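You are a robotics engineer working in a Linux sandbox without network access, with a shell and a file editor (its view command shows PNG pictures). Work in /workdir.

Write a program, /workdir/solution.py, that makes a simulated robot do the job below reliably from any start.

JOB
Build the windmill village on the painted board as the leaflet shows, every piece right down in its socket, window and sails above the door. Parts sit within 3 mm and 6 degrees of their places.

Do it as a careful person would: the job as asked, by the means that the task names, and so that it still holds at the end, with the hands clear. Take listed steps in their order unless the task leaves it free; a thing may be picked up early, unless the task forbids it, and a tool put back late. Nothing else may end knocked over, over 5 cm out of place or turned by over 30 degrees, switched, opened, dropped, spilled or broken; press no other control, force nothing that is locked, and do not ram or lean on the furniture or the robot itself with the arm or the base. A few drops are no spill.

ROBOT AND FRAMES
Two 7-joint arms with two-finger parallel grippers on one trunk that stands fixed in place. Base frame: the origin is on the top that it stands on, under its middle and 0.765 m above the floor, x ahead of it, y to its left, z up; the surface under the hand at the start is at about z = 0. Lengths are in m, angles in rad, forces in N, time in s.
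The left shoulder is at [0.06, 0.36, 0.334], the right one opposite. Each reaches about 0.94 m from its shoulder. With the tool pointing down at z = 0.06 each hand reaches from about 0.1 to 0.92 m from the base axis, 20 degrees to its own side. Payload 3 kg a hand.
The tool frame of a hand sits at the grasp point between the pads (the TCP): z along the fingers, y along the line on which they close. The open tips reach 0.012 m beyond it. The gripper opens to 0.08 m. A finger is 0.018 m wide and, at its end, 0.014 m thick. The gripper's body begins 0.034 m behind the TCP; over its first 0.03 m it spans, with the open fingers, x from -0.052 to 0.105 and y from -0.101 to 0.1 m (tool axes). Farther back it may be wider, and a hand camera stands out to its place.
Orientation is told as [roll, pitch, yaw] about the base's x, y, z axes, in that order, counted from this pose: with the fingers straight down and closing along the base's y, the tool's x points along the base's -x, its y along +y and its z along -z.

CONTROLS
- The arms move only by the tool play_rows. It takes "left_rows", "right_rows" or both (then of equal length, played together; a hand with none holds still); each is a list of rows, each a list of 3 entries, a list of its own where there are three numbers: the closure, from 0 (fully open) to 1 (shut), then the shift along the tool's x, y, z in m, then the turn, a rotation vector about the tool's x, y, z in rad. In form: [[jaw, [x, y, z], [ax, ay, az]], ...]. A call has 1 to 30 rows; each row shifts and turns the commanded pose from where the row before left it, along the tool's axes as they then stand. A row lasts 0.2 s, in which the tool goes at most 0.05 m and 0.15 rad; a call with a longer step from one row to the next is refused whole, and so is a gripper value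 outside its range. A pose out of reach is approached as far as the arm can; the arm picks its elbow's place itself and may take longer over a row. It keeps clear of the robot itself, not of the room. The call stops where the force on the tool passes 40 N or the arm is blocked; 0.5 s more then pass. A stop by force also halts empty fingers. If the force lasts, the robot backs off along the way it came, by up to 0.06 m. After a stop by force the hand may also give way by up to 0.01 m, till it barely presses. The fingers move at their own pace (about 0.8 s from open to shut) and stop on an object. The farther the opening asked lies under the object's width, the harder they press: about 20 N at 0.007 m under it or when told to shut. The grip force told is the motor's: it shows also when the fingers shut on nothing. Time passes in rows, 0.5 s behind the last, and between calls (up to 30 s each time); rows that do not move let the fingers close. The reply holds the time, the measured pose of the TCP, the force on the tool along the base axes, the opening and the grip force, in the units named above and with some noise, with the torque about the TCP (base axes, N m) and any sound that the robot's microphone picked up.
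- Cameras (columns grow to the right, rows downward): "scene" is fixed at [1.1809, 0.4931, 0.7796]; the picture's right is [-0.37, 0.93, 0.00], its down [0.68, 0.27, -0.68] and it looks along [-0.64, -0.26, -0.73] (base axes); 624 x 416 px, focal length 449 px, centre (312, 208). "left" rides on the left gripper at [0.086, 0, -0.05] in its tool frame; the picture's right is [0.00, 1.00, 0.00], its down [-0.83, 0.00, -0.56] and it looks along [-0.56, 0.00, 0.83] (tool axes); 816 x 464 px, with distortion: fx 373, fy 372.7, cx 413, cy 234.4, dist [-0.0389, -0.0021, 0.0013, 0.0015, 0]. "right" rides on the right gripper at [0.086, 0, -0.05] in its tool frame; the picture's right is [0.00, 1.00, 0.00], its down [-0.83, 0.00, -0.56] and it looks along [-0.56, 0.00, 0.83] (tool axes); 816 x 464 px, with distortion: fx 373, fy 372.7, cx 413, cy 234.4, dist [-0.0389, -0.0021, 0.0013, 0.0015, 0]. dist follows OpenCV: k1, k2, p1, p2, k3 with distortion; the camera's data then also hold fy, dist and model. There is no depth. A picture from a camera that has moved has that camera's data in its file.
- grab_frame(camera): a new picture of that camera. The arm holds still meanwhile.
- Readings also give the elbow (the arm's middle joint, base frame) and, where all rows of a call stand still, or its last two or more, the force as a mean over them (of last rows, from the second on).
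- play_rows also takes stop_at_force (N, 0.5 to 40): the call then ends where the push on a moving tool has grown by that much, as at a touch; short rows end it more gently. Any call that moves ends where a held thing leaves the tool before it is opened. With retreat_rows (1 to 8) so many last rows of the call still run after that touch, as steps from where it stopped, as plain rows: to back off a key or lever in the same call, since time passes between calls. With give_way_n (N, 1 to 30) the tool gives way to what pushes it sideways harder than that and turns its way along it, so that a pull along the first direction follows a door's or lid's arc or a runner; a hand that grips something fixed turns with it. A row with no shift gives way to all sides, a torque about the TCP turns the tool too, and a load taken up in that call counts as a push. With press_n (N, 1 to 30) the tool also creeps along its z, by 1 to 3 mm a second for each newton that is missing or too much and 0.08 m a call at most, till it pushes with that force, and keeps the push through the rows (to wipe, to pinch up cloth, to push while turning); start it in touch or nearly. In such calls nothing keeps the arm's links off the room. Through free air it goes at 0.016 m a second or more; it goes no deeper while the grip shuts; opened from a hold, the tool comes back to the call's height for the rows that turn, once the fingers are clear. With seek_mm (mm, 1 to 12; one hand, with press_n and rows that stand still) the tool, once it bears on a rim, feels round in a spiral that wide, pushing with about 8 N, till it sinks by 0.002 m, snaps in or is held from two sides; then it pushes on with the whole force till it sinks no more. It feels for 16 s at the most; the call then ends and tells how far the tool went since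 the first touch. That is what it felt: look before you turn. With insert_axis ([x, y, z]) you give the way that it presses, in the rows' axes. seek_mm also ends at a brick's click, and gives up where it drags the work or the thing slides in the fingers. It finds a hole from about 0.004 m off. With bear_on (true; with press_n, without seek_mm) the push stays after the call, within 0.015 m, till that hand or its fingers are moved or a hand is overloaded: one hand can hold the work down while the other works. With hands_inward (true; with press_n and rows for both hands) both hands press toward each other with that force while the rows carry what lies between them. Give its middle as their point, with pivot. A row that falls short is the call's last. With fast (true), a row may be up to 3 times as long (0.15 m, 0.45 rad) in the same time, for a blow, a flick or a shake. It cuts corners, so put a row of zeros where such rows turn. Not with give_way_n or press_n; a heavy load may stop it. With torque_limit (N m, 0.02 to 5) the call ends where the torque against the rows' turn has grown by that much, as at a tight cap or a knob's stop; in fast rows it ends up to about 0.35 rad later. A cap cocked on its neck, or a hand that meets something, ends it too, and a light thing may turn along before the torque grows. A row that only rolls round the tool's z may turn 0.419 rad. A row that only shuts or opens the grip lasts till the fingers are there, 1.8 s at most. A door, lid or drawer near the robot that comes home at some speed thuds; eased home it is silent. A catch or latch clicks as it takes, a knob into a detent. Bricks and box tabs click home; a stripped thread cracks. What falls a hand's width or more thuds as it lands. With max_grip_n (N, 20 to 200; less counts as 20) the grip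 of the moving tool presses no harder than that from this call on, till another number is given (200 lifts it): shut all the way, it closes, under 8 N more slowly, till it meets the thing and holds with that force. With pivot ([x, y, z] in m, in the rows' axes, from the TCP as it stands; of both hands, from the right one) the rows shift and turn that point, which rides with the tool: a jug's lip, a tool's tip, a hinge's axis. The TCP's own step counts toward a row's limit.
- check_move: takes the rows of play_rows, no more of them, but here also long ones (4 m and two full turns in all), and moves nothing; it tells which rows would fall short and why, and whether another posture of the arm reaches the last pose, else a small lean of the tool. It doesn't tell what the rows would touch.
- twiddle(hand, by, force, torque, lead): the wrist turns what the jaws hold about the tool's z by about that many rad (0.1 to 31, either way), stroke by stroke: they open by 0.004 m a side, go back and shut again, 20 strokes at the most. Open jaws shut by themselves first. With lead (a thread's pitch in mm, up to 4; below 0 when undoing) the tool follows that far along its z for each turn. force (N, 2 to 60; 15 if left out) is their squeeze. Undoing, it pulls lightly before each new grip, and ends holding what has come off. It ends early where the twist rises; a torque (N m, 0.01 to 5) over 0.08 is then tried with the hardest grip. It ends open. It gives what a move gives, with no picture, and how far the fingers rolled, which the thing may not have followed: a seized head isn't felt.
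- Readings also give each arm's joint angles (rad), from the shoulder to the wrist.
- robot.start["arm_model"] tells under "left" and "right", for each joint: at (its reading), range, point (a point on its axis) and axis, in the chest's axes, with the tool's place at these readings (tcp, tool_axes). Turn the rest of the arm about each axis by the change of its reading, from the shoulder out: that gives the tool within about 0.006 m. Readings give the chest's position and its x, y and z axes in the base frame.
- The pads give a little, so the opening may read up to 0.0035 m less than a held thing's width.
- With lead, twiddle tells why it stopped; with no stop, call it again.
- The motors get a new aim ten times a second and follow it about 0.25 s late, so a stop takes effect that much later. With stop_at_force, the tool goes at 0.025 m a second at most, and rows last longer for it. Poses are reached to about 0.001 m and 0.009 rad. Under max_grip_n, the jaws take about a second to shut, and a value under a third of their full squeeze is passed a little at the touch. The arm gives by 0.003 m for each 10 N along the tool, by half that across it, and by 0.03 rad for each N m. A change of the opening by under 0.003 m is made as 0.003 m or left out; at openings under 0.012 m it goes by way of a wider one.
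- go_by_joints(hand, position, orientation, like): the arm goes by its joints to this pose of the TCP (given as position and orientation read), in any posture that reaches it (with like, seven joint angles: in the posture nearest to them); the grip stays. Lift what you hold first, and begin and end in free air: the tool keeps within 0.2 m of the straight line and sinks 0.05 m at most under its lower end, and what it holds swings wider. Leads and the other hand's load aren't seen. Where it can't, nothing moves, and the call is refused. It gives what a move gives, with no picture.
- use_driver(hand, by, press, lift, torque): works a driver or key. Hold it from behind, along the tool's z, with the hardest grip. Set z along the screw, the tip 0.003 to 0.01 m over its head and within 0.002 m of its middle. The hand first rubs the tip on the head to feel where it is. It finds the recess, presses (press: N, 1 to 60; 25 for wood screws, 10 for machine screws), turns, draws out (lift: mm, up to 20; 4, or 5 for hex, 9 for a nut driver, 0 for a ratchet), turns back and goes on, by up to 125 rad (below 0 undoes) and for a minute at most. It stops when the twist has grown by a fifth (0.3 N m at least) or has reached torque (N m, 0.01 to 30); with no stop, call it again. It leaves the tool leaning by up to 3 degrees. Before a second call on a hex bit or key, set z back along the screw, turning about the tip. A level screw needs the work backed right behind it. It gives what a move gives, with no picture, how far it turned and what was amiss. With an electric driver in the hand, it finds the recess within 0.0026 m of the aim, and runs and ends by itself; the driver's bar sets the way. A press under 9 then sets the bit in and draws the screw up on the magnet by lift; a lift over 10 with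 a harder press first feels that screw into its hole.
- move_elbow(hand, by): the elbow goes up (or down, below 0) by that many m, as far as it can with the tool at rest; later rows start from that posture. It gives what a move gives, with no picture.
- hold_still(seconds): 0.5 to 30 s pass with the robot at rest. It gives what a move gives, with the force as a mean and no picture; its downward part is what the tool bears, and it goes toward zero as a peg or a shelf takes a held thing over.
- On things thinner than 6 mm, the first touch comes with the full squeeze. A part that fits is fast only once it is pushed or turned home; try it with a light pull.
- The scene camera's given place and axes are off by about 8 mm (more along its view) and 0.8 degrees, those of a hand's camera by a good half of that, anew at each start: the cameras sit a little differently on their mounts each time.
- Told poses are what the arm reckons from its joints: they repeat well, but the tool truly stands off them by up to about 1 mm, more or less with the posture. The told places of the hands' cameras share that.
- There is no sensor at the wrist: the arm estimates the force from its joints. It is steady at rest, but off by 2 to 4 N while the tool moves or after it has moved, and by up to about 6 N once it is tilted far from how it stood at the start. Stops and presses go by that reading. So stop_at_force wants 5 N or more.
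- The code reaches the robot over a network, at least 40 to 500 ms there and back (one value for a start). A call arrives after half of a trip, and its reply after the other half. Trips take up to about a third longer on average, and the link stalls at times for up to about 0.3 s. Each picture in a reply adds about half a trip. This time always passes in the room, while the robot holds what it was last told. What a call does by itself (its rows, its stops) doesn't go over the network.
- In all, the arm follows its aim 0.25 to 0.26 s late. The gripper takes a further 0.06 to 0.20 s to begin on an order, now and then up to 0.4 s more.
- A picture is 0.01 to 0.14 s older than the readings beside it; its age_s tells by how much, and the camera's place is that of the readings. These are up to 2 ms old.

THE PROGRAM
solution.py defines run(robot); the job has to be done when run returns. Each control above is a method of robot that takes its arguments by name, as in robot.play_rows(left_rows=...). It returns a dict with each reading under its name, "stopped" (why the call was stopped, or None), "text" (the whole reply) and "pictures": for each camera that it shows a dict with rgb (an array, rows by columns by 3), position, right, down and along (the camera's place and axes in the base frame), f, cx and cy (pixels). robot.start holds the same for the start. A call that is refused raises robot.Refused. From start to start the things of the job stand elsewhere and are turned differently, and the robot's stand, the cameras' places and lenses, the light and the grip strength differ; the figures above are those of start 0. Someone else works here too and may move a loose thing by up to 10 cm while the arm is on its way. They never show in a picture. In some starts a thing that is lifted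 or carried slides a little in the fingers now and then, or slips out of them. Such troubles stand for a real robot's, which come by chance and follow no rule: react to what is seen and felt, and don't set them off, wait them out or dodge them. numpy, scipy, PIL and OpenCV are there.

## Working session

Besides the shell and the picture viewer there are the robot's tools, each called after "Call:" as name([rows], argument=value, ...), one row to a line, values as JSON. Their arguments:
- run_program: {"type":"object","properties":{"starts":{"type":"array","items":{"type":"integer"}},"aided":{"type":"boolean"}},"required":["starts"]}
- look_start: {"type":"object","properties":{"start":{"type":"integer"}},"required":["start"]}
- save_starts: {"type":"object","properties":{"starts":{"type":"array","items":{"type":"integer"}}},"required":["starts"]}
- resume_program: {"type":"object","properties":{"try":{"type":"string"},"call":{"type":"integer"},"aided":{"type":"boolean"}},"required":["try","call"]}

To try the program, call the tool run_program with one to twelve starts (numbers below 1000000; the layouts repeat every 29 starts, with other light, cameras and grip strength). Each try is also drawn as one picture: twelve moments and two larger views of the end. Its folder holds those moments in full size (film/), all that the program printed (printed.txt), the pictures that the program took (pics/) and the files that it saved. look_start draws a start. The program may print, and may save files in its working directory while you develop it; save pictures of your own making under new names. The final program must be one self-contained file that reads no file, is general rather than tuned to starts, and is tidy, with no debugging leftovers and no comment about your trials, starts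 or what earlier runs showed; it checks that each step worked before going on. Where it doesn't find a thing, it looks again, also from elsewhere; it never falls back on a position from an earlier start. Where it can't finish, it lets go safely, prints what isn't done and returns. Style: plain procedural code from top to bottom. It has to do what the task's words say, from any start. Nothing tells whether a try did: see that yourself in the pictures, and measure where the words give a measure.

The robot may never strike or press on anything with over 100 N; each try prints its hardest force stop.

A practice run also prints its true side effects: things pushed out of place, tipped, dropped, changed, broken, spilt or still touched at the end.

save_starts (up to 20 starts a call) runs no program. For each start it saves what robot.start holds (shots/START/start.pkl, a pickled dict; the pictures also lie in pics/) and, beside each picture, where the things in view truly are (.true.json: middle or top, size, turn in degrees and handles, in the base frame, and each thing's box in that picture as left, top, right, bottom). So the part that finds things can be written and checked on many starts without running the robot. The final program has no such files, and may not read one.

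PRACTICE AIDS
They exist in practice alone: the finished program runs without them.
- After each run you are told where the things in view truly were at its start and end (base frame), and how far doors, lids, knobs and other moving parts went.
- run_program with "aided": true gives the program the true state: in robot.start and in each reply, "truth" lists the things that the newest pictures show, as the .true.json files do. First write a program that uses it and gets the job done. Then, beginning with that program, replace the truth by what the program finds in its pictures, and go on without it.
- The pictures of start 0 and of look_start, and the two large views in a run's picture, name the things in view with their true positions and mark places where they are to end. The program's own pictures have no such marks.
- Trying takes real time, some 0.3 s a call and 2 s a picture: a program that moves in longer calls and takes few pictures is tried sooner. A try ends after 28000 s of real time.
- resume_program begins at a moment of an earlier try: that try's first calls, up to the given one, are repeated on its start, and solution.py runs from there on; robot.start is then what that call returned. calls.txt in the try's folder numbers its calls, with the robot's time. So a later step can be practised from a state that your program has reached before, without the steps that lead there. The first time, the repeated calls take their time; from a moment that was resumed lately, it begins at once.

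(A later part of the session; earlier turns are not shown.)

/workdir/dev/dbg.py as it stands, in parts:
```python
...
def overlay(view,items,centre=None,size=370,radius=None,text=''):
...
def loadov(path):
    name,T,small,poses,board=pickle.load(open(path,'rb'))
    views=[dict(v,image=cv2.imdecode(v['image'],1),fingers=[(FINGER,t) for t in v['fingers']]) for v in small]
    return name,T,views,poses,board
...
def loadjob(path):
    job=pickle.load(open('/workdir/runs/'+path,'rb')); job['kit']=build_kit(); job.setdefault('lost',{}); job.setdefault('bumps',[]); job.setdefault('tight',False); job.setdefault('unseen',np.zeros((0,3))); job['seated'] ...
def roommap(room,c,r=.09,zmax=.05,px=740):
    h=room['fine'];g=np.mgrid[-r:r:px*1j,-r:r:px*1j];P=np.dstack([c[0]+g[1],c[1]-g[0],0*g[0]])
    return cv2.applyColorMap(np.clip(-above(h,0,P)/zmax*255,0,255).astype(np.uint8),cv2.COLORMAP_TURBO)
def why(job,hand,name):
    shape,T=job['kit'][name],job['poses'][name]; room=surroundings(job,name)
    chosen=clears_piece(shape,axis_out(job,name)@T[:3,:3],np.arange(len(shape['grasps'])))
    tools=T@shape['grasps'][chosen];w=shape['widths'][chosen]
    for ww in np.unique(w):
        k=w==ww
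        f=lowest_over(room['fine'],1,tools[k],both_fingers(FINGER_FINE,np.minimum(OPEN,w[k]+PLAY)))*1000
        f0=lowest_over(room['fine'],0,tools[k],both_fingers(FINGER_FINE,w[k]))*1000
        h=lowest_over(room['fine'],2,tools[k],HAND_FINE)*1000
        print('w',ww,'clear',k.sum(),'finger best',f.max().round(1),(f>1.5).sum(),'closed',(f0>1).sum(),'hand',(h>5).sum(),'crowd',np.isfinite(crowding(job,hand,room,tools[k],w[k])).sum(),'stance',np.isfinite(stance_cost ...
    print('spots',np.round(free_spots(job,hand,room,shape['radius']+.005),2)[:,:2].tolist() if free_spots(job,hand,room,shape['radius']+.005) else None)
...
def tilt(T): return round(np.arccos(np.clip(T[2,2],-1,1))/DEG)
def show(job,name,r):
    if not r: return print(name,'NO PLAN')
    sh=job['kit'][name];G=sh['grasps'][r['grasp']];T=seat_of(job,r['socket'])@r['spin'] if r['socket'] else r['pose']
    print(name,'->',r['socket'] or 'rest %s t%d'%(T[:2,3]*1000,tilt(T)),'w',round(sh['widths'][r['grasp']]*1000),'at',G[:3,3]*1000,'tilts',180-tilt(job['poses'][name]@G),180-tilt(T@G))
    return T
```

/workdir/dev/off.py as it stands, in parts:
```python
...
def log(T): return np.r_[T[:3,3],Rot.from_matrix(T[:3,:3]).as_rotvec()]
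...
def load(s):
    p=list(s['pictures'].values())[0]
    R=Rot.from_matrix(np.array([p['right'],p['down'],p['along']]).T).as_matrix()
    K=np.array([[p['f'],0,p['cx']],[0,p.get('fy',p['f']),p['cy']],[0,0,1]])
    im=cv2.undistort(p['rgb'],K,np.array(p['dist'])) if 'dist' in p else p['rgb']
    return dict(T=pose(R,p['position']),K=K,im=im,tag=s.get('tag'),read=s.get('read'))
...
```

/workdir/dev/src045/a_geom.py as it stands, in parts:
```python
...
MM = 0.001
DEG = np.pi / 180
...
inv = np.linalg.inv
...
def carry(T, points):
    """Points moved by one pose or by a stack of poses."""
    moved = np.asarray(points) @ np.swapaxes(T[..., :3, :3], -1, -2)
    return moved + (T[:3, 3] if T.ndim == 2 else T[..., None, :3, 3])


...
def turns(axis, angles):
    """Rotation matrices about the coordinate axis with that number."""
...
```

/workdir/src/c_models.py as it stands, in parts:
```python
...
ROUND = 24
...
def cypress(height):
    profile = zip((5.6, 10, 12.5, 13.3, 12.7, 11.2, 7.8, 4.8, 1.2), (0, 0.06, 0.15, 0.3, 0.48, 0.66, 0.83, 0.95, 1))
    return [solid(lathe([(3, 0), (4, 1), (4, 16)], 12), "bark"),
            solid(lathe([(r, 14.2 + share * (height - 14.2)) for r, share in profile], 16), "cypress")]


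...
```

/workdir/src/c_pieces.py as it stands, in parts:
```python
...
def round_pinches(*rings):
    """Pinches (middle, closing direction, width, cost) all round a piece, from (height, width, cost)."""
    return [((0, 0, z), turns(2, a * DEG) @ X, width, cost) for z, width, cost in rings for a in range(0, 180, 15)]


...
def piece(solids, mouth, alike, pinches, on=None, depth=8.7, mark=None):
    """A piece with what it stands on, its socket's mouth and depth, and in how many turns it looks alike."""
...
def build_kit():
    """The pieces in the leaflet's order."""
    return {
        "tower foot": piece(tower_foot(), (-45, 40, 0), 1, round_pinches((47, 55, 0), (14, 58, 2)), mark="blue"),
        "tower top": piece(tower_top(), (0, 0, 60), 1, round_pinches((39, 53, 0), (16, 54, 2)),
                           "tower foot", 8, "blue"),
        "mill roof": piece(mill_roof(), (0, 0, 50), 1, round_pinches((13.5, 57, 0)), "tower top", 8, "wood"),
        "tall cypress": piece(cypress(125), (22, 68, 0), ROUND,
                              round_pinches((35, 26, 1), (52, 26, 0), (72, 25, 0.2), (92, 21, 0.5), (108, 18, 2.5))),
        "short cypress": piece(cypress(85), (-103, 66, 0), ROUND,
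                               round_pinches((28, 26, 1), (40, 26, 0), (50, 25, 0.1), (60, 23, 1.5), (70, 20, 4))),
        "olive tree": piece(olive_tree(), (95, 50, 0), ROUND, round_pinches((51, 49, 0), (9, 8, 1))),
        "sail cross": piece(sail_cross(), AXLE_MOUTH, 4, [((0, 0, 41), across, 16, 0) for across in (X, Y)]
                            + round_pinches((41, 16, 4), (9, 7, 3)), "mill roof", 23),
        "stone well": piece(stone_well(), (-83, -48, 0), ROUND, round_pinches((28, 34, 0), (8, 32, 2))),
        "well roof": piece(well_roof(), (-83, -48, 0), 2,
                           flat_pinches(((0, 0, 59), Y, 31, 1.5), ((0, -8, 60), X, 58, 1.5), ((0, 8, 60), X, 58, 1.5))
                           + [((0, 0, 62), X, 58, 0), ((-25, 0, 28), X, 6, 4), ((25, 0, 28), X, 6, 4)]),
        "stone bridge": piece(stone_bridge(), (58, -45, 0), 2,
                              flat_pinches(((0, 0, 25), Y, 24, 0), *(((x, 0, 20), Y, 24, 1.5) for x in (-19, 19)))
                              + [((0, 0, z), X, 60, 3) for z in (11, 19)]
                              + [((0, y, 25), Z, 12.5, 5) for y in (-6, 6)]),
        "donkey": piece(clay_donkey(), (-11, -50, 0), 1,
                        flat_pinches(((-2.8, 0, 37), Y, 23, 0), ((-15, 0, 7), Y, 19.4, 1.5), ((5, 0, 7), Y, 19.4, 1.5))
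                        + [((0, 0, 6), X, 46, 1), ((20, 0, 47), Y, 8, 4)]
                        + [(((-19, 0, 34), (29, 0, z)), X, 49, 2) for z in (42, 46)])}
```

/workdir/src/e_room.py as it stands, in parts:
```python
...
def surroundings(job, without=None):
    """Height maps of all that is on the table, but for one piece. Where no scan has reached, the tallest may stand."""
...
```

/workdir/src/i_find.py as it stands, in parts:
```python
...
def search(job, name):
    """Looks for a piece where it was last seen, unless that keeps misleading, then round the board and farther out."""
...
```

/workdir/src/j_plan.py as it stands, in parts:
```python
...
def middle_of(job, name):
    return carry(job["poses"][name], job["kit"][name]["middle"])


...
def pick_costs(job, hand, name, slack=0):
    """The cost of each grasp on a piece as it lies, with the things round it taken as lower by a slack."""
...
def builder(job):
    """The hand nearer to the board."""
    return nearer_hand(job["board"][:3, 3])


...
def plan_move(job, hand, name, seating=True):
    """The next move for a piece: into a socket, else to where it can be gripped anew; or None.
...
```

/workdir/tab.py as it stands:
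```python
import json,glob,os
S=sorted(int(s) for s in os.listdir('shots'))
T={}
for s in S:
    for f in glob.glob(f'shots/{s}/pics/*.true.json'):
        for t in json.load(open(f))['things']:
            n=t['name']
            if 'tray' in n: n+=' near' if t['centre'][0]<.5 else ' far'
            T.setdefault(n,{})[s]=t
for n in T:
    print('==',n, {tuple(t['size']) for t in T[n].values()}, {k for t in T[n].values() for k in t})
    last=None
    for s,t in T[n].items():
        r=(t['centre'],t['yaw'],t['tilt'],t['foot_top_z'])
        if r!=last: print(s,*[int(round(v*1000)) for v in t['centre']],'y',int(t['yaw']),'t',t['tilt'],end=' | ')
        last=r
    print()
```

View /workdir/v/a.png

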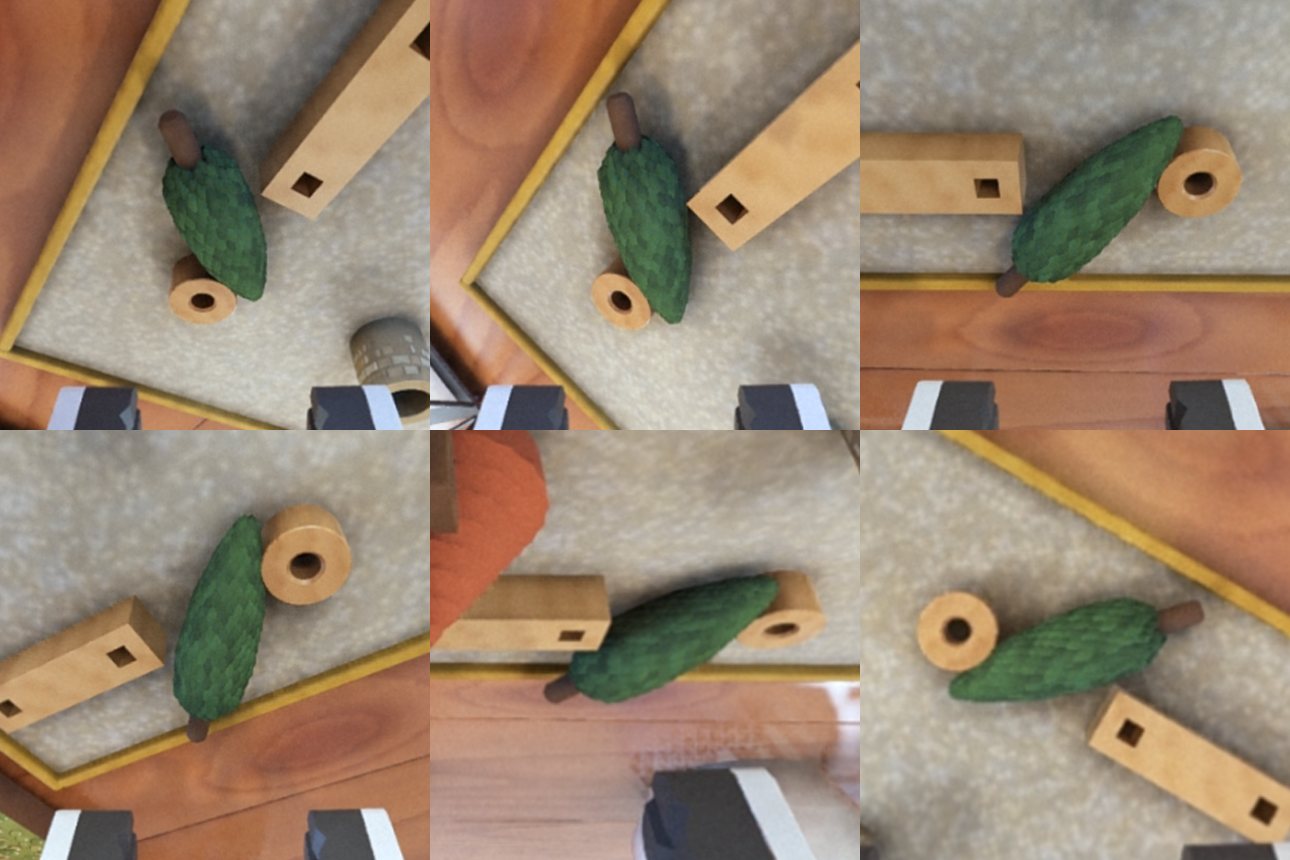

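```bash
cd /workdir; ls runs/04[35]*/noplan*.pkl; for r in runs/043* runs/045*; do [ -f $r/log.txt ] && { echo "$r: $(awk '/== short cypress/{f=1} /== olive/{if(f)exit} f' $r/log.txt | grep -E 'plan|PLAN|FAILED|STOP' | cut -d' ' -f3- | sed 's/  */ /g' | cut -c1-90 | tr '\n' '|')"; }; done; cat dev/t36.py; python3 tab.py | cut -c1-200 | head -32
```

```text
runs/043_start127/noplan448.pkl
runs/043_start127/noplan479.pkl
runs/043_start127/noplan535.pkl
runs/043_start127/noplan537.pkl
runs/043_start129/noplan710.pkl
runs/043_start129/noplan745.pkl
runs/043_start129/noplan802.pkl
runs/043_start129/noplan804.pkl
runs/043_start118: c452 plan l short cypress w 23 at [ 0. 0. 60.] tilts 15 15|
runs/043_start125: c481 plan l short cypress w 20 at [ 7.9 -2.1 72.2] tilts 20 75|c495 PICK FAILED fit 0.86 grip 0.0139|c501 plan l short cypress w 20 at [ 7.9 -2.1 72.2] tilts 20 75|c513 PICK FAILED fit 0.82 grip 0.0102|c519 plan l short cypress w 20 at [ 6.5 -1.7 75.2] tilts 42 53|c536 PICK FAILED fit 0.83 grip 0.0| plan l rest [570.1 430. ] t98 w 26 at [ 7.9 -2.1 25.8] tilts 11 8| PICK FAILED fit 0.82 grip None| plan l rest [549.1 435.6] t98 w 26 at [ 7.9 -2.1 25.8] tilts 10 8| PICK FAILED fit 0.83 grip None| plan l rest [591.2 393.5] t98 w 26 at [ 7.3 -4.2 26.9] tilts 13 0| plan l short cypress w 25 at [ 6.8 -3.9 53.3] tilts 28 68|
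runs/043_start127: c448 NO PLAN left short cypress|c479 NO PLAN right short cypress|c535 NO PLAN left short cypress|c537 NO PLAN right short cypress| plan l olive tree w 20 at [ 7.6 -2. 73.3] tilts 28 67| PICK FAILED fit 0.79 grip 0.0| plan l rest [548.9 340.5] t90 w 26 at [ 7.9 -2.1 42.2] tilts 20 15| plan l short cypress w 26 at [ 7.1 -1.9 44.2] tilts 36 60|
runs/043_start129:  NO PLAN left short cypress| NO PLAN right short cypress| NO PLAN left short cypress| NO PLAN right short cypress| plan l rest [551.3 383.3] t98 w 20 at [ 7.1 -1.9 65.7] tilts 26 22| plan l olive tree w 25 at [ 7.9 -2.1 52.2] tilts 21 75| plan l short cypress w 23 at [ 0. 0. 60.] tilts 15 15|
runs/043_start130: c567 plan l short cypress w 23 at [ 0. 0. 60.] tilts 15 15|
runs/043_start167: c431 plan l rest [549.6 425.2] t98 w 26 at [ 8.1 -2.2 38.9] tilts 3 0|c459 plan l short cypress w 23 at [ 7.9 -2.1 62.2] tilts 20 75|
runs/043_start194: c480 plan r rest [ 731.9 -183. ] t98 w 23 at [ 7.9 -2.1 57.8] tilts 11 8|c513 plan r olive tree w 25 at [ 7.6 -2. 53.3] tilts 28 67|c574 plan r short cypress w 23 at [ 0. 0. 60.] tilts 15 15|
runs/043_start355: c600 plan r rest [ 785. -179.6] t98 w 26 at [ 2.9 -0.8 27.6] tilts 4 0| plan r short cypress w 25 at [ 7.6 -2. 53.3] tilts 28 67|
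runs/045_start131:  plan l short cypress w 23 at [ 5. 1.3 66.7] tilts 31 37| STOP go_by_joints stopped (left hand): the held thing left the tool; the commanded pose i| TRAVEL FAILED| INSERT FAILED| plan l rest [443.2 384.6] t98 w 26 at [ 8.1 -2.2 29.1] tilts 12 15| PICK FAILED fit 0.84 grip None| plan l rest [586.2 404.5] t98 w 26 at [ 8.4 -0. 26.9] tilts 16 0| plan l short cypress w 23 at [ 8.2 -0. 62.2] tilts 21 75|
runs/045_start132:  plan l rest [548.9 340.6] t98 w 23 at [ 8.1 -2.2 61.1] tilts 13 15| plan l short cypress w 25 at [ 7.6 -2. 53.3] tilts 28 68|
runs/045_start137:  plan l short cypress w 26 at [ 7.6 -2. 43.3] tilts 28 67|
runs/045_start139:  plan l short cypress w 23 at [ 0. 0. 60.] tilts 15 15|
runs/045_start140:  plan l rest [545.5 362.4] t98 w 26 at [ 8.1 -2.2 38.9] tilts 4 0| plan l short cypress w 23 at [ 7.9 -2.1 62.2] tilts 20 75|
runs/045_start141:  plan l rest [586. 360.7] t98 w 26 at [ 5.8 -1.6 40. ] tilts 6 7| plan l short cypress w 23 at [ 7.1 -1.9 64.2] tilts 35 60| STOP play_rows stopped in row 3 (left hand): the held thing left the tool; the commanded | INSERT FAILED| plan l short cypress w 23 at [ 7.1 -1.9 64.2] tilts 35 60| STOP play_rows stopped in row 3 (left hand): the held thing left the tool; the commanded | INSERT FAILED| plan l short cypress w 23 at [ 7.1 -1.9 64.2] tilts 35 60| INSERT FAILED| plan l rest [534. 434.7] t98 w 26 at [ 5.7 -1.5 39.2] tilts 6 0| plan l olive tree w 25 at [ 6.5 -1.7 55.2] tilts 43 53| plan l short cypress w 23 at [ 0. 0. 60.] tilts 8 15|
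runs/045_start142:  plan l rest [422.5 354.2] t98 w 26 at [ 8.4 -0. 29.1] tilts 15 15| plan l short cypress w 23 at [ 7.9 2.1 62.2] tilts 21 75| plan l short cypress STANDUP w 25 at [-0.6 -2.2 55.5] tilts 29 22|
runs/045_start143: 
runs/045_start144: 
runs/045_start145:  plan l short cypress w 25 at [ 6.5 -1.7 55.2] tilts 42 53|
runs/045_start151: 
runs/045_start181:  plan r rest [ 765.1 -184.2] t98 w 26 at [ 5.7 -1.5 28.8] tilts 13 15| plan r short cypress w 25 at [ 7.6 -2. 53.3] tilts 27 67|
import resource,tracemalloc
from dbg import *
import dbg
job=loadjob(sys.argv[1])
tracemalloc.start()
def w(n):
    f=getattr(dbg,n)
    def g(*a,**k):
        tracemalloc.reset_peak();r=f(*a,**k);P[n]=max(P.get(n,0),tracemalloc.get_traced_memory()[1]//10**6);return r
    setattr(dbg,n,g)
P={}
for n in 'clears_piece crowding awkwardness ways_to_lay free_spots best_posture surroundings'.split(): w(n)
for n in ('short cypress','tower foot','olive tree','tall cypress','stone bridge'):
    t=time.time();show(job,n,plan_move(job,'left',n));print(P,round(time.time()-t));P.clear()
== painted village board {(0.25, 0.19, 0.019)} {'centre', 'name', 'yaw', 'tilt', 'foot_top_z', 'box', 'size'}
0 549 183 10 y 180 t 0 | 1 549 183 10 y -180 t 0 | 3 549 183 10 y 180 t 0 | 6 554 202 10 y -179 t 0 | 7 592 -151 10 y 92 t 0 | 8 556 203 10 y 180 t 0 | 9 549 183 10 y -180 t 0 | 11 549 183 10 y 180 t 
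== mill tower foot {(0.058, 0.068, 0.06)} {'centre', 'name', 'yaw', 'tilt', 'foot_top_z', 'box', 'size'}
0 751 413 38 y -145 t 0 | 1 756 405 38 y -146 t 0 | 2 769 417 38 y -24 t 0 | 3 631 403 30 y -59 t 0 | 4 637 407 30 y -141 t 0 | 5 756 404 38 y -146 t 0 | 6 765 411 38 y -146 t 0 | 7 706 -347 38 y 2 t 
== mill tower top {(0.055, 0.055, 0.05)} {'centre', 'name', 'yaw', 'tilt', 'foot_top_z', 'box', 'size'}
0 858 391 33 y 109 t 0 | 1 864 401 33 y 129 t 0 | 2 633 372 25 y 49 t 0 | 3 875 410 33 y 126 t 0 | 4 873 355 33 y -61 t 0 | 5 874 430 33 y -137 t 0 | 6 873 408 33 y 129 t 0 | 7 811 -417 33 y 106 t 0 |
== well roof {(0.058, 0.03, 0.071)} {'centre', 'name', 'yaw', 'tilt', 'foot_top_z', 'box', 'size'}
0 849 201 28 y -55 t 94 | 1 871 200 27 y 145 t 100 | 2 864 433 23 y -4 t 90 | 3 879 269 39 y -69 t 152 | 4 834 187 27 y 13 t 87 | 5 641 359 36 y -112 t 0 | 6 616 373 36 y -167 t 0 | 7 668 -416 39 y 90
== mill roof {(0.057, 0.064, 0.052)} {'centre', 'name', 'yaw', 'tilt', 'foot_top_z', 'box', 'size'}
0 757 299 34 y -5 t 0 | 1 754 305 34 y -121 t 0 | 2 767 293 34 y 133 t 0 | 3 772 375 34 y -145 t 0 | 4 748 290 34 y -90 t 0 | 5 732 276 34 y 157 t 0 | 6 843 298 34 y -179 t 0 | 7 862 -218 26 y -156 t 
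== sail cross {(0.134, 0.134, 0.044)} {'centre', 'name', 'yaw', 'tilt', 'foot_top_z', 'box', 'size'}
0 262 318 30 y -16 t 0 | 1 343 304 30 y -89 t 0 | 2 304 335 30 y 177 t 0 | 3 317 326 30 y 179 t 0 | 4 301 331 30 y 177 t 0 | 5 317 326 30 y 179 t 0 | 6 283 324 30 y -177 t 0 | 7 718 257 22 y 90 t 0 | 
== tall cypress {(0.027, 0.026, 0.125)} {'centre', 'name', 'yaw', 'tilt', 'foot_top_z', 'box', 'size'}
0 350 208 71 y 179 t 0 | 2 332 215 71 y 177 t 0 | 3 350 208 71 y 179 t 0 | 4 330 212 71 y 177 t 0 | 5 350 208 71 y 179 t 0 | 6 333 212 71 y 176 t 0 | 7 610 50 71 y 90 t 0 | 8 341 209 71 y 179 t 0 | 9 
== stone well {(0.034, 0.034, 0.032)} {'centre', 'name', 'yaw', 'tilt', 'foot_top_z', 'box', 'size'}
0 632 340 16 y 175 t 0 | 1 846 281 24 y -60 t 0 | 2 873 363 24 y -9 t 0 | 3 749 298 24 y 56 t 0 | 4 838 273 24 y 140 t 0 | 5 839 298 24 y 84 t 0 | 6 652 433 16 y -32 t 0 | 7 707 -431 24 y -137 t 0 | 8
== stone bridge {(0.06, 0.024, 0.031)} {'centre', 'name', 'yaw', 'tilt', 'foot_top_z', 'box', 'size'}
0 205 470 20 y 46 t 10 | 1 244 473 20 y -125 t 10 | 2 214 424 24 y -90 t 0 | 3 213 363 24 y 101 t 0 | 4 191 308 24 y 55 t 0 | 5 154 431 20 y 172 t 10 | 6 181 392 24 y 79 t 0 | 7 866 166 20 y 151 t 10 
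== little olive tree {(0.05, 0.05, 0.067)} {'centre', 'name', 'yaw', 'tilt', 'foot_top_z', 'box', 'size'}
0 365 124 34 y 153 t 0 | 1 198 182 42 y 178 t 0 | 2 244 161 34 y -6 t 0 | 3 220 127 34 y -176 t 0 | 4 272 203 42 y -167 t 0 | 5 281 164 34 y -54 t 0 | 6 301 117 34 y 122 t 0 | 7 533 118 34 y 52 t 0 | 
== clay donkey {(0.052, 0.023, 0.058)} {'centre', 'name', 'yaw', 'tilt', 'foot_top_z', 'box', 'size'}
0 340 437 37 y 164 t 0 | 1 186 365 37 y -92 t 0 | 2 332 445 37 y 162 t 0 | 3 340 437 37 y 164 t 0 | 4 327 441 37 y 162 t 0 | 5 214 311 37 y -80 t 0 | 6 361 441 37 y 123 t 0 | 7 657 143 37 y 140 t 0 | 
== short cypress {(0.027, 0.026, 0.085)} {'centre', 'name', 'yaw', 'tilt', 'foot_top_z', 'box', 'size'}
0 861 300 20 y -61 t 95 | 1 670 364 13 y 60 t 87 | 2 868 221 51 y 180 t 0 | 3 811 294 20 y -43 t 95 | 4 752 415 20 y 63 t 95 | 5 838 186 20 y 41 t 94 | 6 860 223 51 y 179 t 0 | 7 773 -265 12 y 67 t 95
== windmill leaflet {(0.42, 0.193, 0.265)} {'centre', 'name', 'yaw', 'tilt', 'foot_top_z', 'box', 'size'}
0 522 -73 133 y 168 t 0 | 1 527 -73 133 y 172 t 0 | 2 552 -51 133 y 179 t 0 | 3 553 -73 133 y -180 t 0 | 4 547 -82 133 y -172 t 0 | 5 549 -63 133 y -176 t 0 | 6 540 -73 133 y 180 t 0 | 7 351 -137 133 
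== flower bunch {(0.321, 0.229, 0.497)} {'centre', 'name', 'yaw', 'tilt', 'foot_top_z', 'box', 'size'}
0 926 -19 254 y 90 t 0 | 7 381 -526 254 y 0 t 0 | 8 926 -19 254 y 90 t 0 | 20 381 -526 254 y 0 t 0 | 21 926 -19 254 y 90 t 0 | 
== village piece tray near {(0.24, 0.3, 0.028)} {'centre', 'name', 'yaw', 'tilt', 'foot_top_z', 'box', 'size'}
0 282 319 14 y 179 t 0 | 2 269 329 14 y 177 t 0 | 3 282 319 14 y 179 t 0 | 4 266 325 14 y 177 t 0 | 5 282 319 14 y 179 t 0 | 6 272 327 14 y 176 t 0 | 8 272 319 14 y 179 t 0 | 9 282 319 14 y 179 t 0 | 
== village piece tray far {(0.24, 0.3, 0.028), (0.24, 0.3, 0.024)} {'centre', 'name', 'yaw', 'tilt', 'foot_top_z', 'box', 'size'}
0 818 316 12 y 180 t 0 | 7 720 120 14 y 90 t 0 | 12 835 319 12 y 177 t 0 | 20 719 118 14 y 89 t 0 | 26 822 307 12 y 179 t 0 | 
```

```bash
cd /workdir && cp -r src dev/src046 && cat dev/ed.py && python3 - <<'E'
p='/workdir/src/c_pieces.py';s=open(p).read()
def rep(a,b):
    global s
    assert s.count(a)==1,a
    s=s.replace(a,b)
rep('''    """Pinches (middle, closing direction, width, cost) all round a piece, from (height, width, cost)."""
    return [((0, 0, z), turns(2, a * DEG) @ X, width, cost) for z, width, cost in rings for a in range(0, 180, 15)]''',
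'''    """Pinches (points, closing direction, width, cost) all round a piece, from (heights, width, cost)."""
    return [(np.outer(z, Z), turns(2, a * DEG) @ X, width, cost) for z, width, cost in rings for a in range(0, 180, 15)]''')
rep('''round_pinches((35, 26, 1), (52, 26, 0), (72, 25, 0.2), (92, 21, 0.5), (108, 18, 2.5))),''',
'''round_pinches((4, 8, 4.5), (35, 26, 1), (52, 26, 0), (72, 25, 0.2), (92, 21, 0.5),
                                            ((103, 113), 18, 2.5))),''')
rep('''round_pinches((28, 26, 1), (40, 26, 0), (50, 25, 0.1), (60, 23, 1.5), (70, 20, 4))),''',
'''round_pinches((4, 8, 4), (28, 26, 1), (40, 26, 0), (50, 25, 0.1), ((55, 65), 23, 1.5))),''')
open(p,'w').write(s)
E
grep -h "plan . tall cypress" runs/0[34]*/log.txt | sed 's/.*plan/plan/' | sed 's/  */ /g' | sort | uniq -c | sort -rn | head -20
cat > dev/t51.py <<'E'
from dbg import *
import re
kit=build_kit()
def lj(p):
    job=pickle.load(open(p,'rb')); job['kit']=kit
    for k,v in dict(lost={},bumps=[],tight=False,unseen=np.zeros((0,3))).items(): job.setdefault(k,v)
    job['seated']=set(job['seated']); return job
name=sys.argv[1]
for d in sys.argv[2:]:
    if d.endswith('.pkl'): p=d
    else:
        m=re.search(r'c(\d+) == '+name,open(d+'/log.txt').read())
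        if not m: continue
        p=f'{d}/job{m[1]}.pkl'
    job=lj(p)
    if name not in job['poses']: print(p,'missing'); continue
    t=time.time();print(p[-28:],'t%d'%tilt(job['poses'][name]),end=' ');show(job,name,plan_move(job,builder(job),name));sys.stdout.flush()
E
cd dev; time python3 t51.py 'short cypress' ../runs/043_start127/noplan448.pkl ../runs/043_start129/noplan710.pkl ../runs/043* ../runs/045*
```

```text
import os
os.chdir('/workdir/src')
def sub(p,a,b,new):
    s=open(p).read();i=s.index(a);j=s.index(b,i) if b else len(s);open(p,'w').write(s[:i]+new+s[j:])
def rep(p,a,b):
    s=open(p).read();assert a in s,(p,a);open(p,'w').write(s.replace(a,b))
      5 plan l tall cypress w 21 at [-0.4 -0.7 94.9] tilts 15 15
      2 plan l tall cypress w 21 at [-0.8 0. 94.9] tilts 15 15
      2 plan l tall cypress w 21 at [-0.7 -0.4 94.9] tilts 15 15
      2 plan l tall cypress w 21 at [-0.7 -0.2 94.9] tilts 15 15
      2 plan l tall cypress w 21 at [-0.5 -0.5 94.9] tilts 15 15
      2 plan l tall cypress w 21 at [-0.2 0.7 94.9] tilts 15 15
      2 plan l tall cypress w 21 at [ 0.2 0.8 94.9] tilts 15 15
      1 plan r tall cypress w 26 at [ 8.2 -0. 54.2] tilts 20 75
      1 plan r tall cypress w 21 at [-0. 0. 95.] tilts 0 0
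      1 plan r tall cypress w 21 at [ 0. 0.4 95. ] tilts 7 8
      1 plan r tall cypress w 21 at [ 0. 0. 95.] tilts 0 0
      1 plan r tall cypress w 21 at [ 0. -0. 95.] tilts 0 0
      1 plan r tall cypress STANDUP w 21 at [ 0.3 0.3 95. ] tilts 12 8
      1 plan l tall cypress w 21 at [-0.7 0.4 94.9] tilts 15 15
      1 plan l tall cypress w 21 at [-0.7 0.2 94.9] tilts 15 15
      1 plan l tall cypress w 21 at [-0.4 -0.7 94.9] tilts 8 15
      1 plan l tall cypress w 21 at [-0.4 -0.7 94.9] tilts 7 15
      1 plan l tall cypress w 21 at [-0. -0.8 94.9] tilts 8 15
      1 plan l tall cypress w 21 at [-0. -0.8 94.9] tilts 7 15
      1 plan l tall cypress w 21 at [-0. -0.8 94.9] tilts 15 15
s/043_start127/noplan448.pkl t95 short cypress -> rest [527.85 346.56] t98 w 8 at [ 2.8  -0.75  4.78] tilts 21 22
s/043_start129/noplan710.pkl t95 short cypress NO PLAN
runs/043_start118/job444.pkl t0 short cypress -> short cypress w 23 at [ 0.  0. 60.] tilts 15 15
runs/043_start125/job474.pkl t96 short cypress -> rest [587.98 326.98] t98 w 8 at [ 5.75 -1.54  3.22] tilts 3 0
runs/043_start127/job440.pkl t95 short cypress -> rest [512.12 361.8 ] t90 w 8 at [ 5.6  -1.5   5.55] tilts 21 15
runs/043_start129/job702.pkl t94 short cypress NO PLAN
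runs/043_start130/job559.pkl t0 short cypress -> short cypress w 25 at [-3.  -0.  55.2] tilts 30 30
runs/043_start167/job424.pkl t95 short cypress -> rest [528.5  419.55] t98 w 26 at [ 5.75 -1.54 39.22] tilts 4 0
runs/043_start194/job473.pkl t96 short cypress -> rest [ 721.95 -113.01] t98 w 8 at [ 2.87 -0.77  3.61] tilts 5 0
runs/043_start355/job594.pkl t95 short cypress -> rest [ 763.92 -258.27] t98 w 26 at [ 2.87 -0.77 27.61] tilts 5 0
runs/045_start131/job434.pkl t71 short cypress -> short cypress w 26 at [ 5.81  1.56 34.01] tilts 26 45
runs/045_start132/job453.pkl t95 short cypress -> short cypress w 23 at [ 7.93 -2.13 62.2 ] tilts 21 75
runs/045_start137/job457.pkl t96 short cypress -> short cypress w 26 at [ 7.59 -2.03 43.25] tilts 28 67
runs/045_start139/job443.pkl t0 short cypress -> short cypress w 25 at [ 3.14  0.84 57.85] tilts 22 22
runs/045_start140/job452.pkl t95 short cypress -> rest [530.04 419.96] t98 w 26 at [ 8.14 -2.18 38.89] tilts 4 0
runs/045_start141/job469.pkl t95 short cypress -> rest [586.01 360.73] t98 w 26 at [ 5.8  -1.55 40.  ] tilts 6 7
runs/045_start142/job547.pkl t95 short cypress -> rest [492.25 331.56] t90 w 8 at [ 5.6  -1.5   5.55] tilts 20 15
runs/045_start145/job500.pkl t94 short cypress -> short cypress w 25 at [ 7.59 -2.03 53.25] tilts 27 68
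runs/045_start181/job518.pkl t94 short cypress -> rest [ 765.09 -268.45] t98 w 26 at [ 2.87 -0.77 28.39] tilts 11 15
real	1m3.530s
user	1m5.030s
sys	0m1.187s
```

```bash
cd /workdir/dev && cat > t52.py <<'E'
from dbg import *
job=loadjob(sys.argv[1]);name='short cypress';shape,T=job['kit'][name],job['poses'][name]
why(job,builder(job),name);why(dict(job,tight=True),builder(job),name)
c=middle_of(job,name);im=roommap(surroundings(job,name),c,.07,.035,500)
for p in carry(T,shape['points']): cv2.circle(im,(int(250+(p[0]-c[0])/.07*250),int(250-(p[1]-c[1])/.07*250)),0,(255,255,255),-1)
print(carry(T,np.outer([0,4,20,28,40,50,60,70,85],Z)*MM)*1000)
fs=sorted(glob.glob('/workdir/runs/'+sys.argv[1].split('/')[0]+'/ov/*look_shortcypress.pkl'))
n,T2,views,poses,board=loadov(fs[0])
cv2.imwrite('/workdir/v/a.png',np.hstack([im]+[overlay(v,[(shape,T2)],size=500,radius=.06) for v in views[:2]]))
E
python3 t52.py 043_start129/noplan710.pkl
```

```text
Traceback (most recent call last):
  File "/workdir/dev/t52.py", line 3, in <module>
    why(job,builder(job),name);why(dict(job,tight=True),builder(job),name)
    ~~~^^^^^^^^^^^^^^^^^^^^^^^
  File "/workdir/dev/dbg.py", line 57, in why
    f=lowest_over(room['fine'],1,tools[k],both_fingers(FINGER_FINE,np.minimum(OPEN,w[k]+PLAY)))*1000
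      ~~~~~~~~~~~^^^^^^^^^^^^^^^^^^^^^^^^^^^^^^^^^^^^^^^^^^^^^^^^^^^^^^^^^^^^^^^^^^^^^^^^^^^^^^
  File "/workdir/src/j_plan.py", line 25, in lowest_over
    lowest[some] = above(heights, layer, carry(tools[some], local)).min(1)
                                         ~~~~~^^^^^^^^^^^^^^^^^^^^
  File "/workdir/src/a_geom.py", line 48, in carry
    moved = np.asarray(points) @ np.swapaxes(T[..., :3, :3], -1, -2)
            ~~~~~~~~~~~~~~~~~~~^~~~~~~~~~~~~~~~~~~~~~~~~~~~~~~~~~~~~
ValueError: operands could not be broadcast together with remapped shapes [original->remapped]: (659,546,3)->(659,newaxis,newaxis) (200,3,3)->(200,newaxis,newaxis)  and requested shape (546,3)
```

View /workdir/v/a.png

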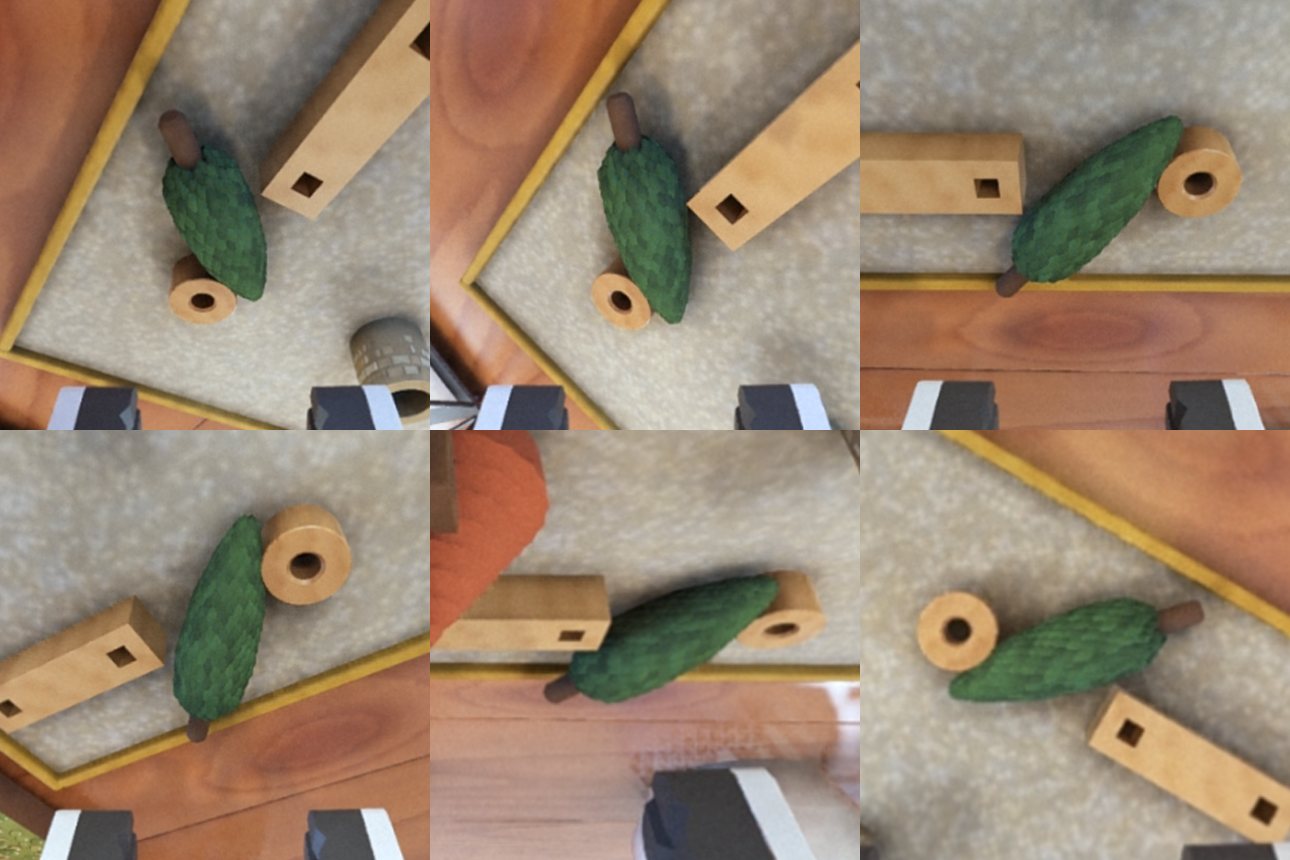

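```bash
cd /workdir/dev && sed -i 's/tools\[k\],both_fingers(FINGER_FINE,np.minimum(OPEN,w\[k\]+PLAY)))/tools[k],FINGER_FINE,np.minimum(OPEN,w[k]+PLAY))/; s/tools\[k\],both_fingers(FINGER_FINE,w\[k\]))/tools[k],FINGER_FINE,w[k])/' dbg.py && python3 t52.py 043_start129/noplan710.pkl
```

```text
w 0.008 clear 659 finger best -13.1 0 closed 0 hand 0 crowd 0 stance 0
w 0.023 clear 849 finger best -4.9 0 closed 0 hand 29 crowd 0 stance 0
w 0.025 clear 1020 finger best -4.8 0 closed 0 hand 54 crowd 0 stance 0
w 0.026000000000000002 clear 2092 finger best -1.8 0 closed 0 hand 133 crowd 0 stance 0
spots [[0.51, 0.38], [0.48, 0.32], [0.56, 0.43], [0.55, 0.32], [0.65, 0.39], [0.48, 0.44], [0.18, 0.01], [0.34, 0.11]]
w 0.008 clear 659 finger best -13.1 0 closed 0 hand 0 crowd 0 stance 0
w 0.023 clear 849 finger best -4.9 0 closed 0 hand 29 crowd 0 stance 0
w 0.025 clear 1020 finger best -4.8 0 closed 0 hand 54 crowd 0 stance 0
w 0.026000000000000002 clear 2092 finger best -1.8 0 closed 0 hand 133 crowd 0 stance 0
spots [[0.51, 0.38], [0.48, 0.32], [0.56, 0.43], [0.55, 0.32], [0.65, 0.39], [0.48, 0.44], [0.18, 0.01], [0.34, 0.11]]
[[815.75 234.02  24.04]
 [818.52 231.15  23.66]
 [829.58 219.69  22.16]
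 [835.11 213.96  21.41]
 [843.41 205.37  20.28]
 [850.33 198.21  19.34]
 [857.24 191.04  18.4 ]
 [864.15 183.88  17.46]
 [874.53 173.14  16.05]]
```

View /workdir/v/a.png

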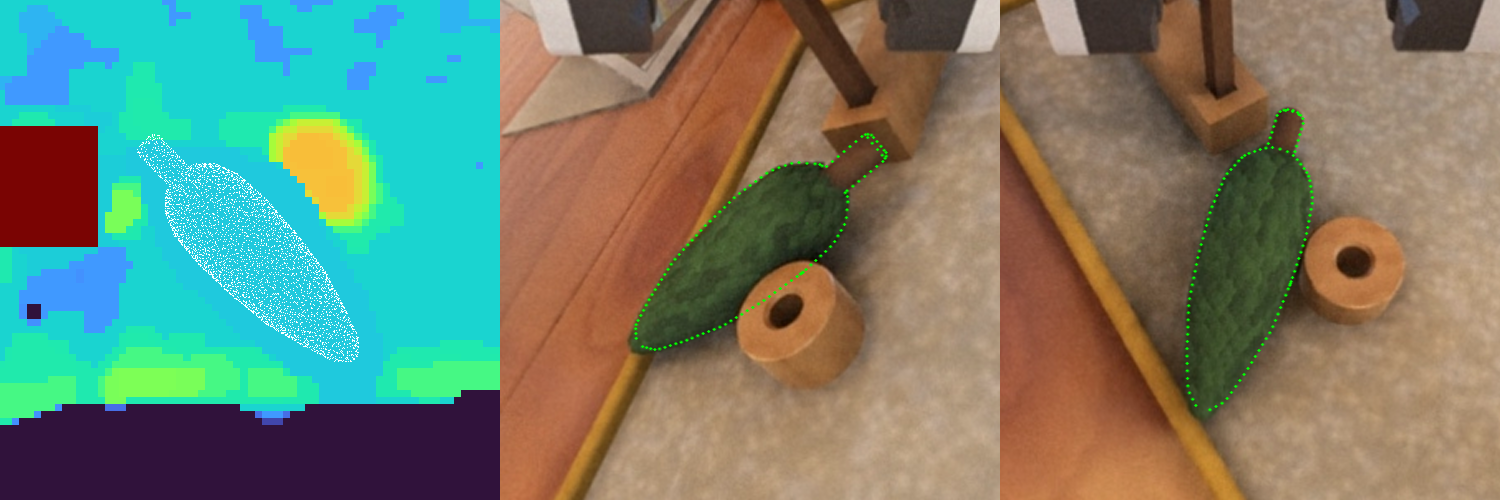

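```bash
cd /workdir/dev && cat > t53.py <<'E'
from dbg import *
name='short cypress'
prof=lambda z:2*np.interp(z,14.2+np.array((0, 0.06, 0.15, 0.3, 0.48, 0.66, 0.83, 0.95, 1))*70.8,(5.6, 10, 12.5, 13.3, 12.7, 11.2, 7.8, 4.8, 1.2))
rings=[(4,8),(16,24),(22,26),(28,26),(40,26),(50,25),(56,24),(60,23),(64,22.5),(67,22),(70,21)]
shapes={z:piece(cypress(85), (-103, 66, 0), ROUND,round_pinches((z,w,0))) for z,w in rings}
for p in sys.argv[1:]:
    job=loadjob(p);print(p)
    for drop in (None,'well roof'):
      if drop: job['poses'].pop(drop); print(' without',drop)
      for slack in (0,2.5,5):
        out=[]
        for z,shape in shapes.items():
            job['kit'][name]=shape
            c=pick_costs(dict(job,tight=True),builder(job),name,slack*MM);ok=np.isfinite(c)
            if ok.any():
                zc=z-8 if z>45 else z+8 if 10<z<30 else z
                depth=12-carry(inv(shape['grasps'][ok]),np.array([[0,0,zc*MM]]))[:,0,2]*1000
                out.append('z%d:n%d c%.0f d%.0f'%(z,ok.sum(),c.min(),depth.max()))
        print('  slack',slack,*out)
E
time python3 t53.py 043_start129/noplan710.pkl 043_start129/noplan802.pkl; ls ../runs | grep -E "start(13|42|71|100|129|158|187|216|245|274|303|332|361|390|419)$"
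```

```text
043_start129/noplan710.pkl
  slack 0
  slack 2.5
  slack 5 z40:n1 c16 d4
 without well roof
  slack 0 z4:n24 c1 d6
  slack 2.5 z4:n37 c1 d9 z16:n13 c2 d3 z22:n4 c2 d2 z28:n6 c13 d1
  slack 5 z4:n49 c0 d12 z16:n35 c1 d6 z22:n27 c1 d5 z28:n17 c1 d4 z40:n2 c3 d4
043_start129/noplan802.pkl
  slack 0
  slack 2.5
  slack 5 z40:n1 c16 d4 z67:n1 c21 d7 z70:n1 c21 d7
 without well roof
  slack 0
  slack 2.5 z22:n2 c13 d1 z28:n4 c13 d1
  slack 5 z22:n15 c12 d5 z28:n14 c1 d3 z40:n2 c12 d4 z67:n2 c13 d7 z70:n2 c13 d7
043_start129
044_start129
real	0m43.631s
user	0m47.080s
sys	0m0.799s
```

```bash
cd /workdir/dev && cat > t54.py <<'E'
from dbg import *
name='short cypress';ims=[]
for p in sys.argv[1:]:
    job=loadjob(p);shape,T=job['kit'][name],job['poses'][name];c=middle_of(job,name);job['poses'].pop('well roof')
    im=roommap(surroundings(job,name),c,.11,.04,620)
    for p in carry(T,shape['points']): cv2.circle(im,(int(310+(p[0]-c[0])/.11*310),int(310-(p[1]-c[1])/.11*310)),0,(255,255,255),-1)
    ims.append(im)
cv2.imwrite('/workdir/v/a.png',np.hstack(ims))
E
python3 t54.py 043_start129/noplan710.pkl 043_start129/noplan802.pkl; cat ../src/i_find.py | sed -n 120,256p
```

```text
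def views_on(scans, point):
    """Of each nearby scan the view that shows a point best, and further views where these are few."""
    ranked = []
    for views, _ in scans:
        showing = [view for view in views if in_sight(view, point + sphere(6) * 0.015, []).all()]
        showing.sort(key=lambda view: -unit(point - view["pose"][:3, 3]) @ view["pose"][:3, 2])
        ranked += [(norm(point - view["pose"][:3, 3]) + 0.3 * k, view) for k, view in enumerate(showing)]
    return [view for _, view in sorted(ranked, key=lambda entry: entry[0])[:4]]


def same_pose(shape, T, other):
    return T[:3, 2] @ other[:3, 2] > 0.9 and on_piece(shape, T, carry(other, shape["points"][:60]), 6 * MM).all()


def squared_up(shape, T):
    """The pose turned upright or onto a flat, if it is nearly so."""
    for up in (Z, comes_to_rest(shape, T[2, :3])):
        if up @ T[2, :3] > np.cos(15 * DEG):
            middle = carry(T, shape["middle"])
            return shift(middle) @ turned_up(T[:3, :3] @ up) @ shift(-middle) @ T
    return T


def on_board(job, points):
    local = carry(inv(job["board"]), points)
    return (abs(local[:, :2]) < BOARD_HALF * MM + 7 * MM).all(1) & (abs(local[:, 2] + 3 * MM) < 9 * MM)


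def on_piece(shape, T, points, distance):
    return np.isfinite(shape["tree"].query(carry(inv(T), points), distance_upper_bound=distance)[0])


def on_pieces(job, points, distance):
    near = np.zeros(len(points), bool)
    for name, T in job["poses"].items():
        near |= on_piece(job["kit"][name], T, points, distance)
    return near


def guesses_at(job, name, scans, cloud, plan):
    """Yields (score, name, pose) for a piece's likeliest poses, marked down where a close look did not find it."""
    shape, tried = job["kit"][name], []

    def credit(T):
        middle = carry(T, shape["middle"])
        doubts = [same_pose(shape, T, other) + 0.6 * (norm(carry(other, shape["middle"]) - middle) < 0.035)
                  for other in job["refuted"][name]]
        return likelihood(shape, T, plan) - 0.2 * sum(doubts)

    found = candidates(shape, cloud, plan, job["chance"])
    for score, T in sorted(found, key=lambda entry: -entry[0] - credit(entry[1])):
        T = squared_up(shape, T)
        if len(tried) < 8 and not any(same_pose(shape, T, other) for other in tried):
            tried.append(T)
            fit, T = judge(shape, T, views_on(scans, carry(T, shape["middle"])))
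            yield score + fit + credit(T), name, T


def recognise(job, scans, names):
    """Finds these pieces in the scans, the surest first, and notes their poses."""
    cloud = np.vstack([points for _, points in scans])
    plan = plan_of(cloud)
    for least in (2.4, 1.8):
        cloud = cloud[~on_board(job, cloud[:, :3]) & ~on_pieces(job, cloud[:, :3], 7 * MM)]
        missing = [name for name in names if name not in job["poses"]]
        guesses = [guess for name in missing for guess in guesses_at(job, name, scans, cloud, plan)]
        for score, name, T in sorted(guesses, key=lambda entry: -entry[0]):
            skin = carry(T, job["kit"][name]["points"][:200])
            if score > least and name not in job["poses"] and on_pieces(job, skin, 5 * MM).mean() < 0.15:
                job["poses"][name] = T
                job["lost"].pop(name, None)


def note_clutter(job, scans):
    """Keeps the heights of all else that the scans show, in place of what was known there."""
    cloud = np.vstack([points for _, points in scans])
    cloud = cloud[~on_board(job, cloud[:, :3])]
    bare = cloud[cloud[:, 2] < 3 * MM, 3:]
    if len(bare):
        cloud[(likeness(cloud[:, 3:], np.median(bare, axis=0)) > 0.45) & (cloud[:, 2] < 25 * MM), 2] = 0
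    for name, T in job["poses"].items():
        shape = job["kit"][name]
        in_holder = T[2, 2] > 0.95 and shape["tippy"]
        near = on_piece(shape, T, cloud[:, :3], 10 * MM) & (cloud[:, 2] > 30 * MM * in_holder)
        cloud[near, 2] = np.minimum(cloud[near, 2], min(10 * MM, carry(T, shape["hull"])[:, 2].min()))
    tops = relief(cloud[:, :3], 2 * MM, (0,), floor=-1)
    heights = cv2.medianBlur(tops["layers"][0][..., 0].copy(), 5)
    heights = cv2.morphologyEx(heights, cv2.MORPH_OPEN, np.ones((3, 3), np.uint8))
    cells = np.argwhere(heights > -1)
    for (views, _), key in itertools.product(scans, ("clutter", "unseen")):
        known = job[key]
        job[key] = known[~in_sight(views[0], known, []) | (norm(known - views[0]["pose"][:3, 3], axis=1) > 0.4)]
    fresh = np.c_[tops["corner"] + (cells + 0.5) * tops["cell"], heights[tuple(cells.T)]]
    job["clutter"] = np.vstack([job["clutter"], fresh])
    job["unseen"] = job["unseen"][cKDTree(fresh[:, :2]).query(job["unseen"][:, :2])[0] > 0.02]


def lose(job, name, T):
    """Notes that a piece may no longer be at that pose."""
    job["poses"].pop(name, None)
    job["lost"][name] = T


def survey(job, spots):
    """Scans the table at these spots and finds anew what lies loose there."""
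    scans = []
    for spot in sorted(spots, key=lambda spot: nearer_hand(spot) != job["working"]):
        hand = nearer_hand(spot)
        if 0.1 < reach_to(hand, spot) < 0.95 and make_ready(job, hand):
            scans.append(scan(job, hand, spot))
    scans = [found for found in scans if found and len(found[1])]
    if scans:
        for name, T in list(job["poses"].items()):
            if name not in job["seated"] and norm(spots[:, :2] - T[:2, 3], axis=1).min() < 0.13:
                lose(job, name, T)
        recognise(job, scans, [name for name in job["kit"] if name not in job["poses"]])
        note_clutter(job, scans)
    if len(job["poses"]) == len(job["kit"]):
        job["unseen"] = job["unseen"][:0]


def survey_round(job, place):
    survey(job, place * (1, 1, 0) + lathe([(0.06, 0)], 3))


def search(job, name):
    """Looks for a piece where it was last seen, unless that keeps misleading, then round the board and farther out."""
    if name in job["lost"] and len(job["refuted"][name]) % 3 != 2:
        survey_round(job, carry(job["lost"][name], job["kit"][name]["middle"]))
    for xs, ys in (((-0.26, 0, 0.27), (-0.22, -0.1, 0.03)), ((-0.42, -0.21, 0, 0.21, 0.42), (-0.32, -0.12, 0.08))):
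        if name not in job["poses"]:
            survey(job, carry(job["board"], box(xs, ys, (0,))))
    return name in job["poses"]
```

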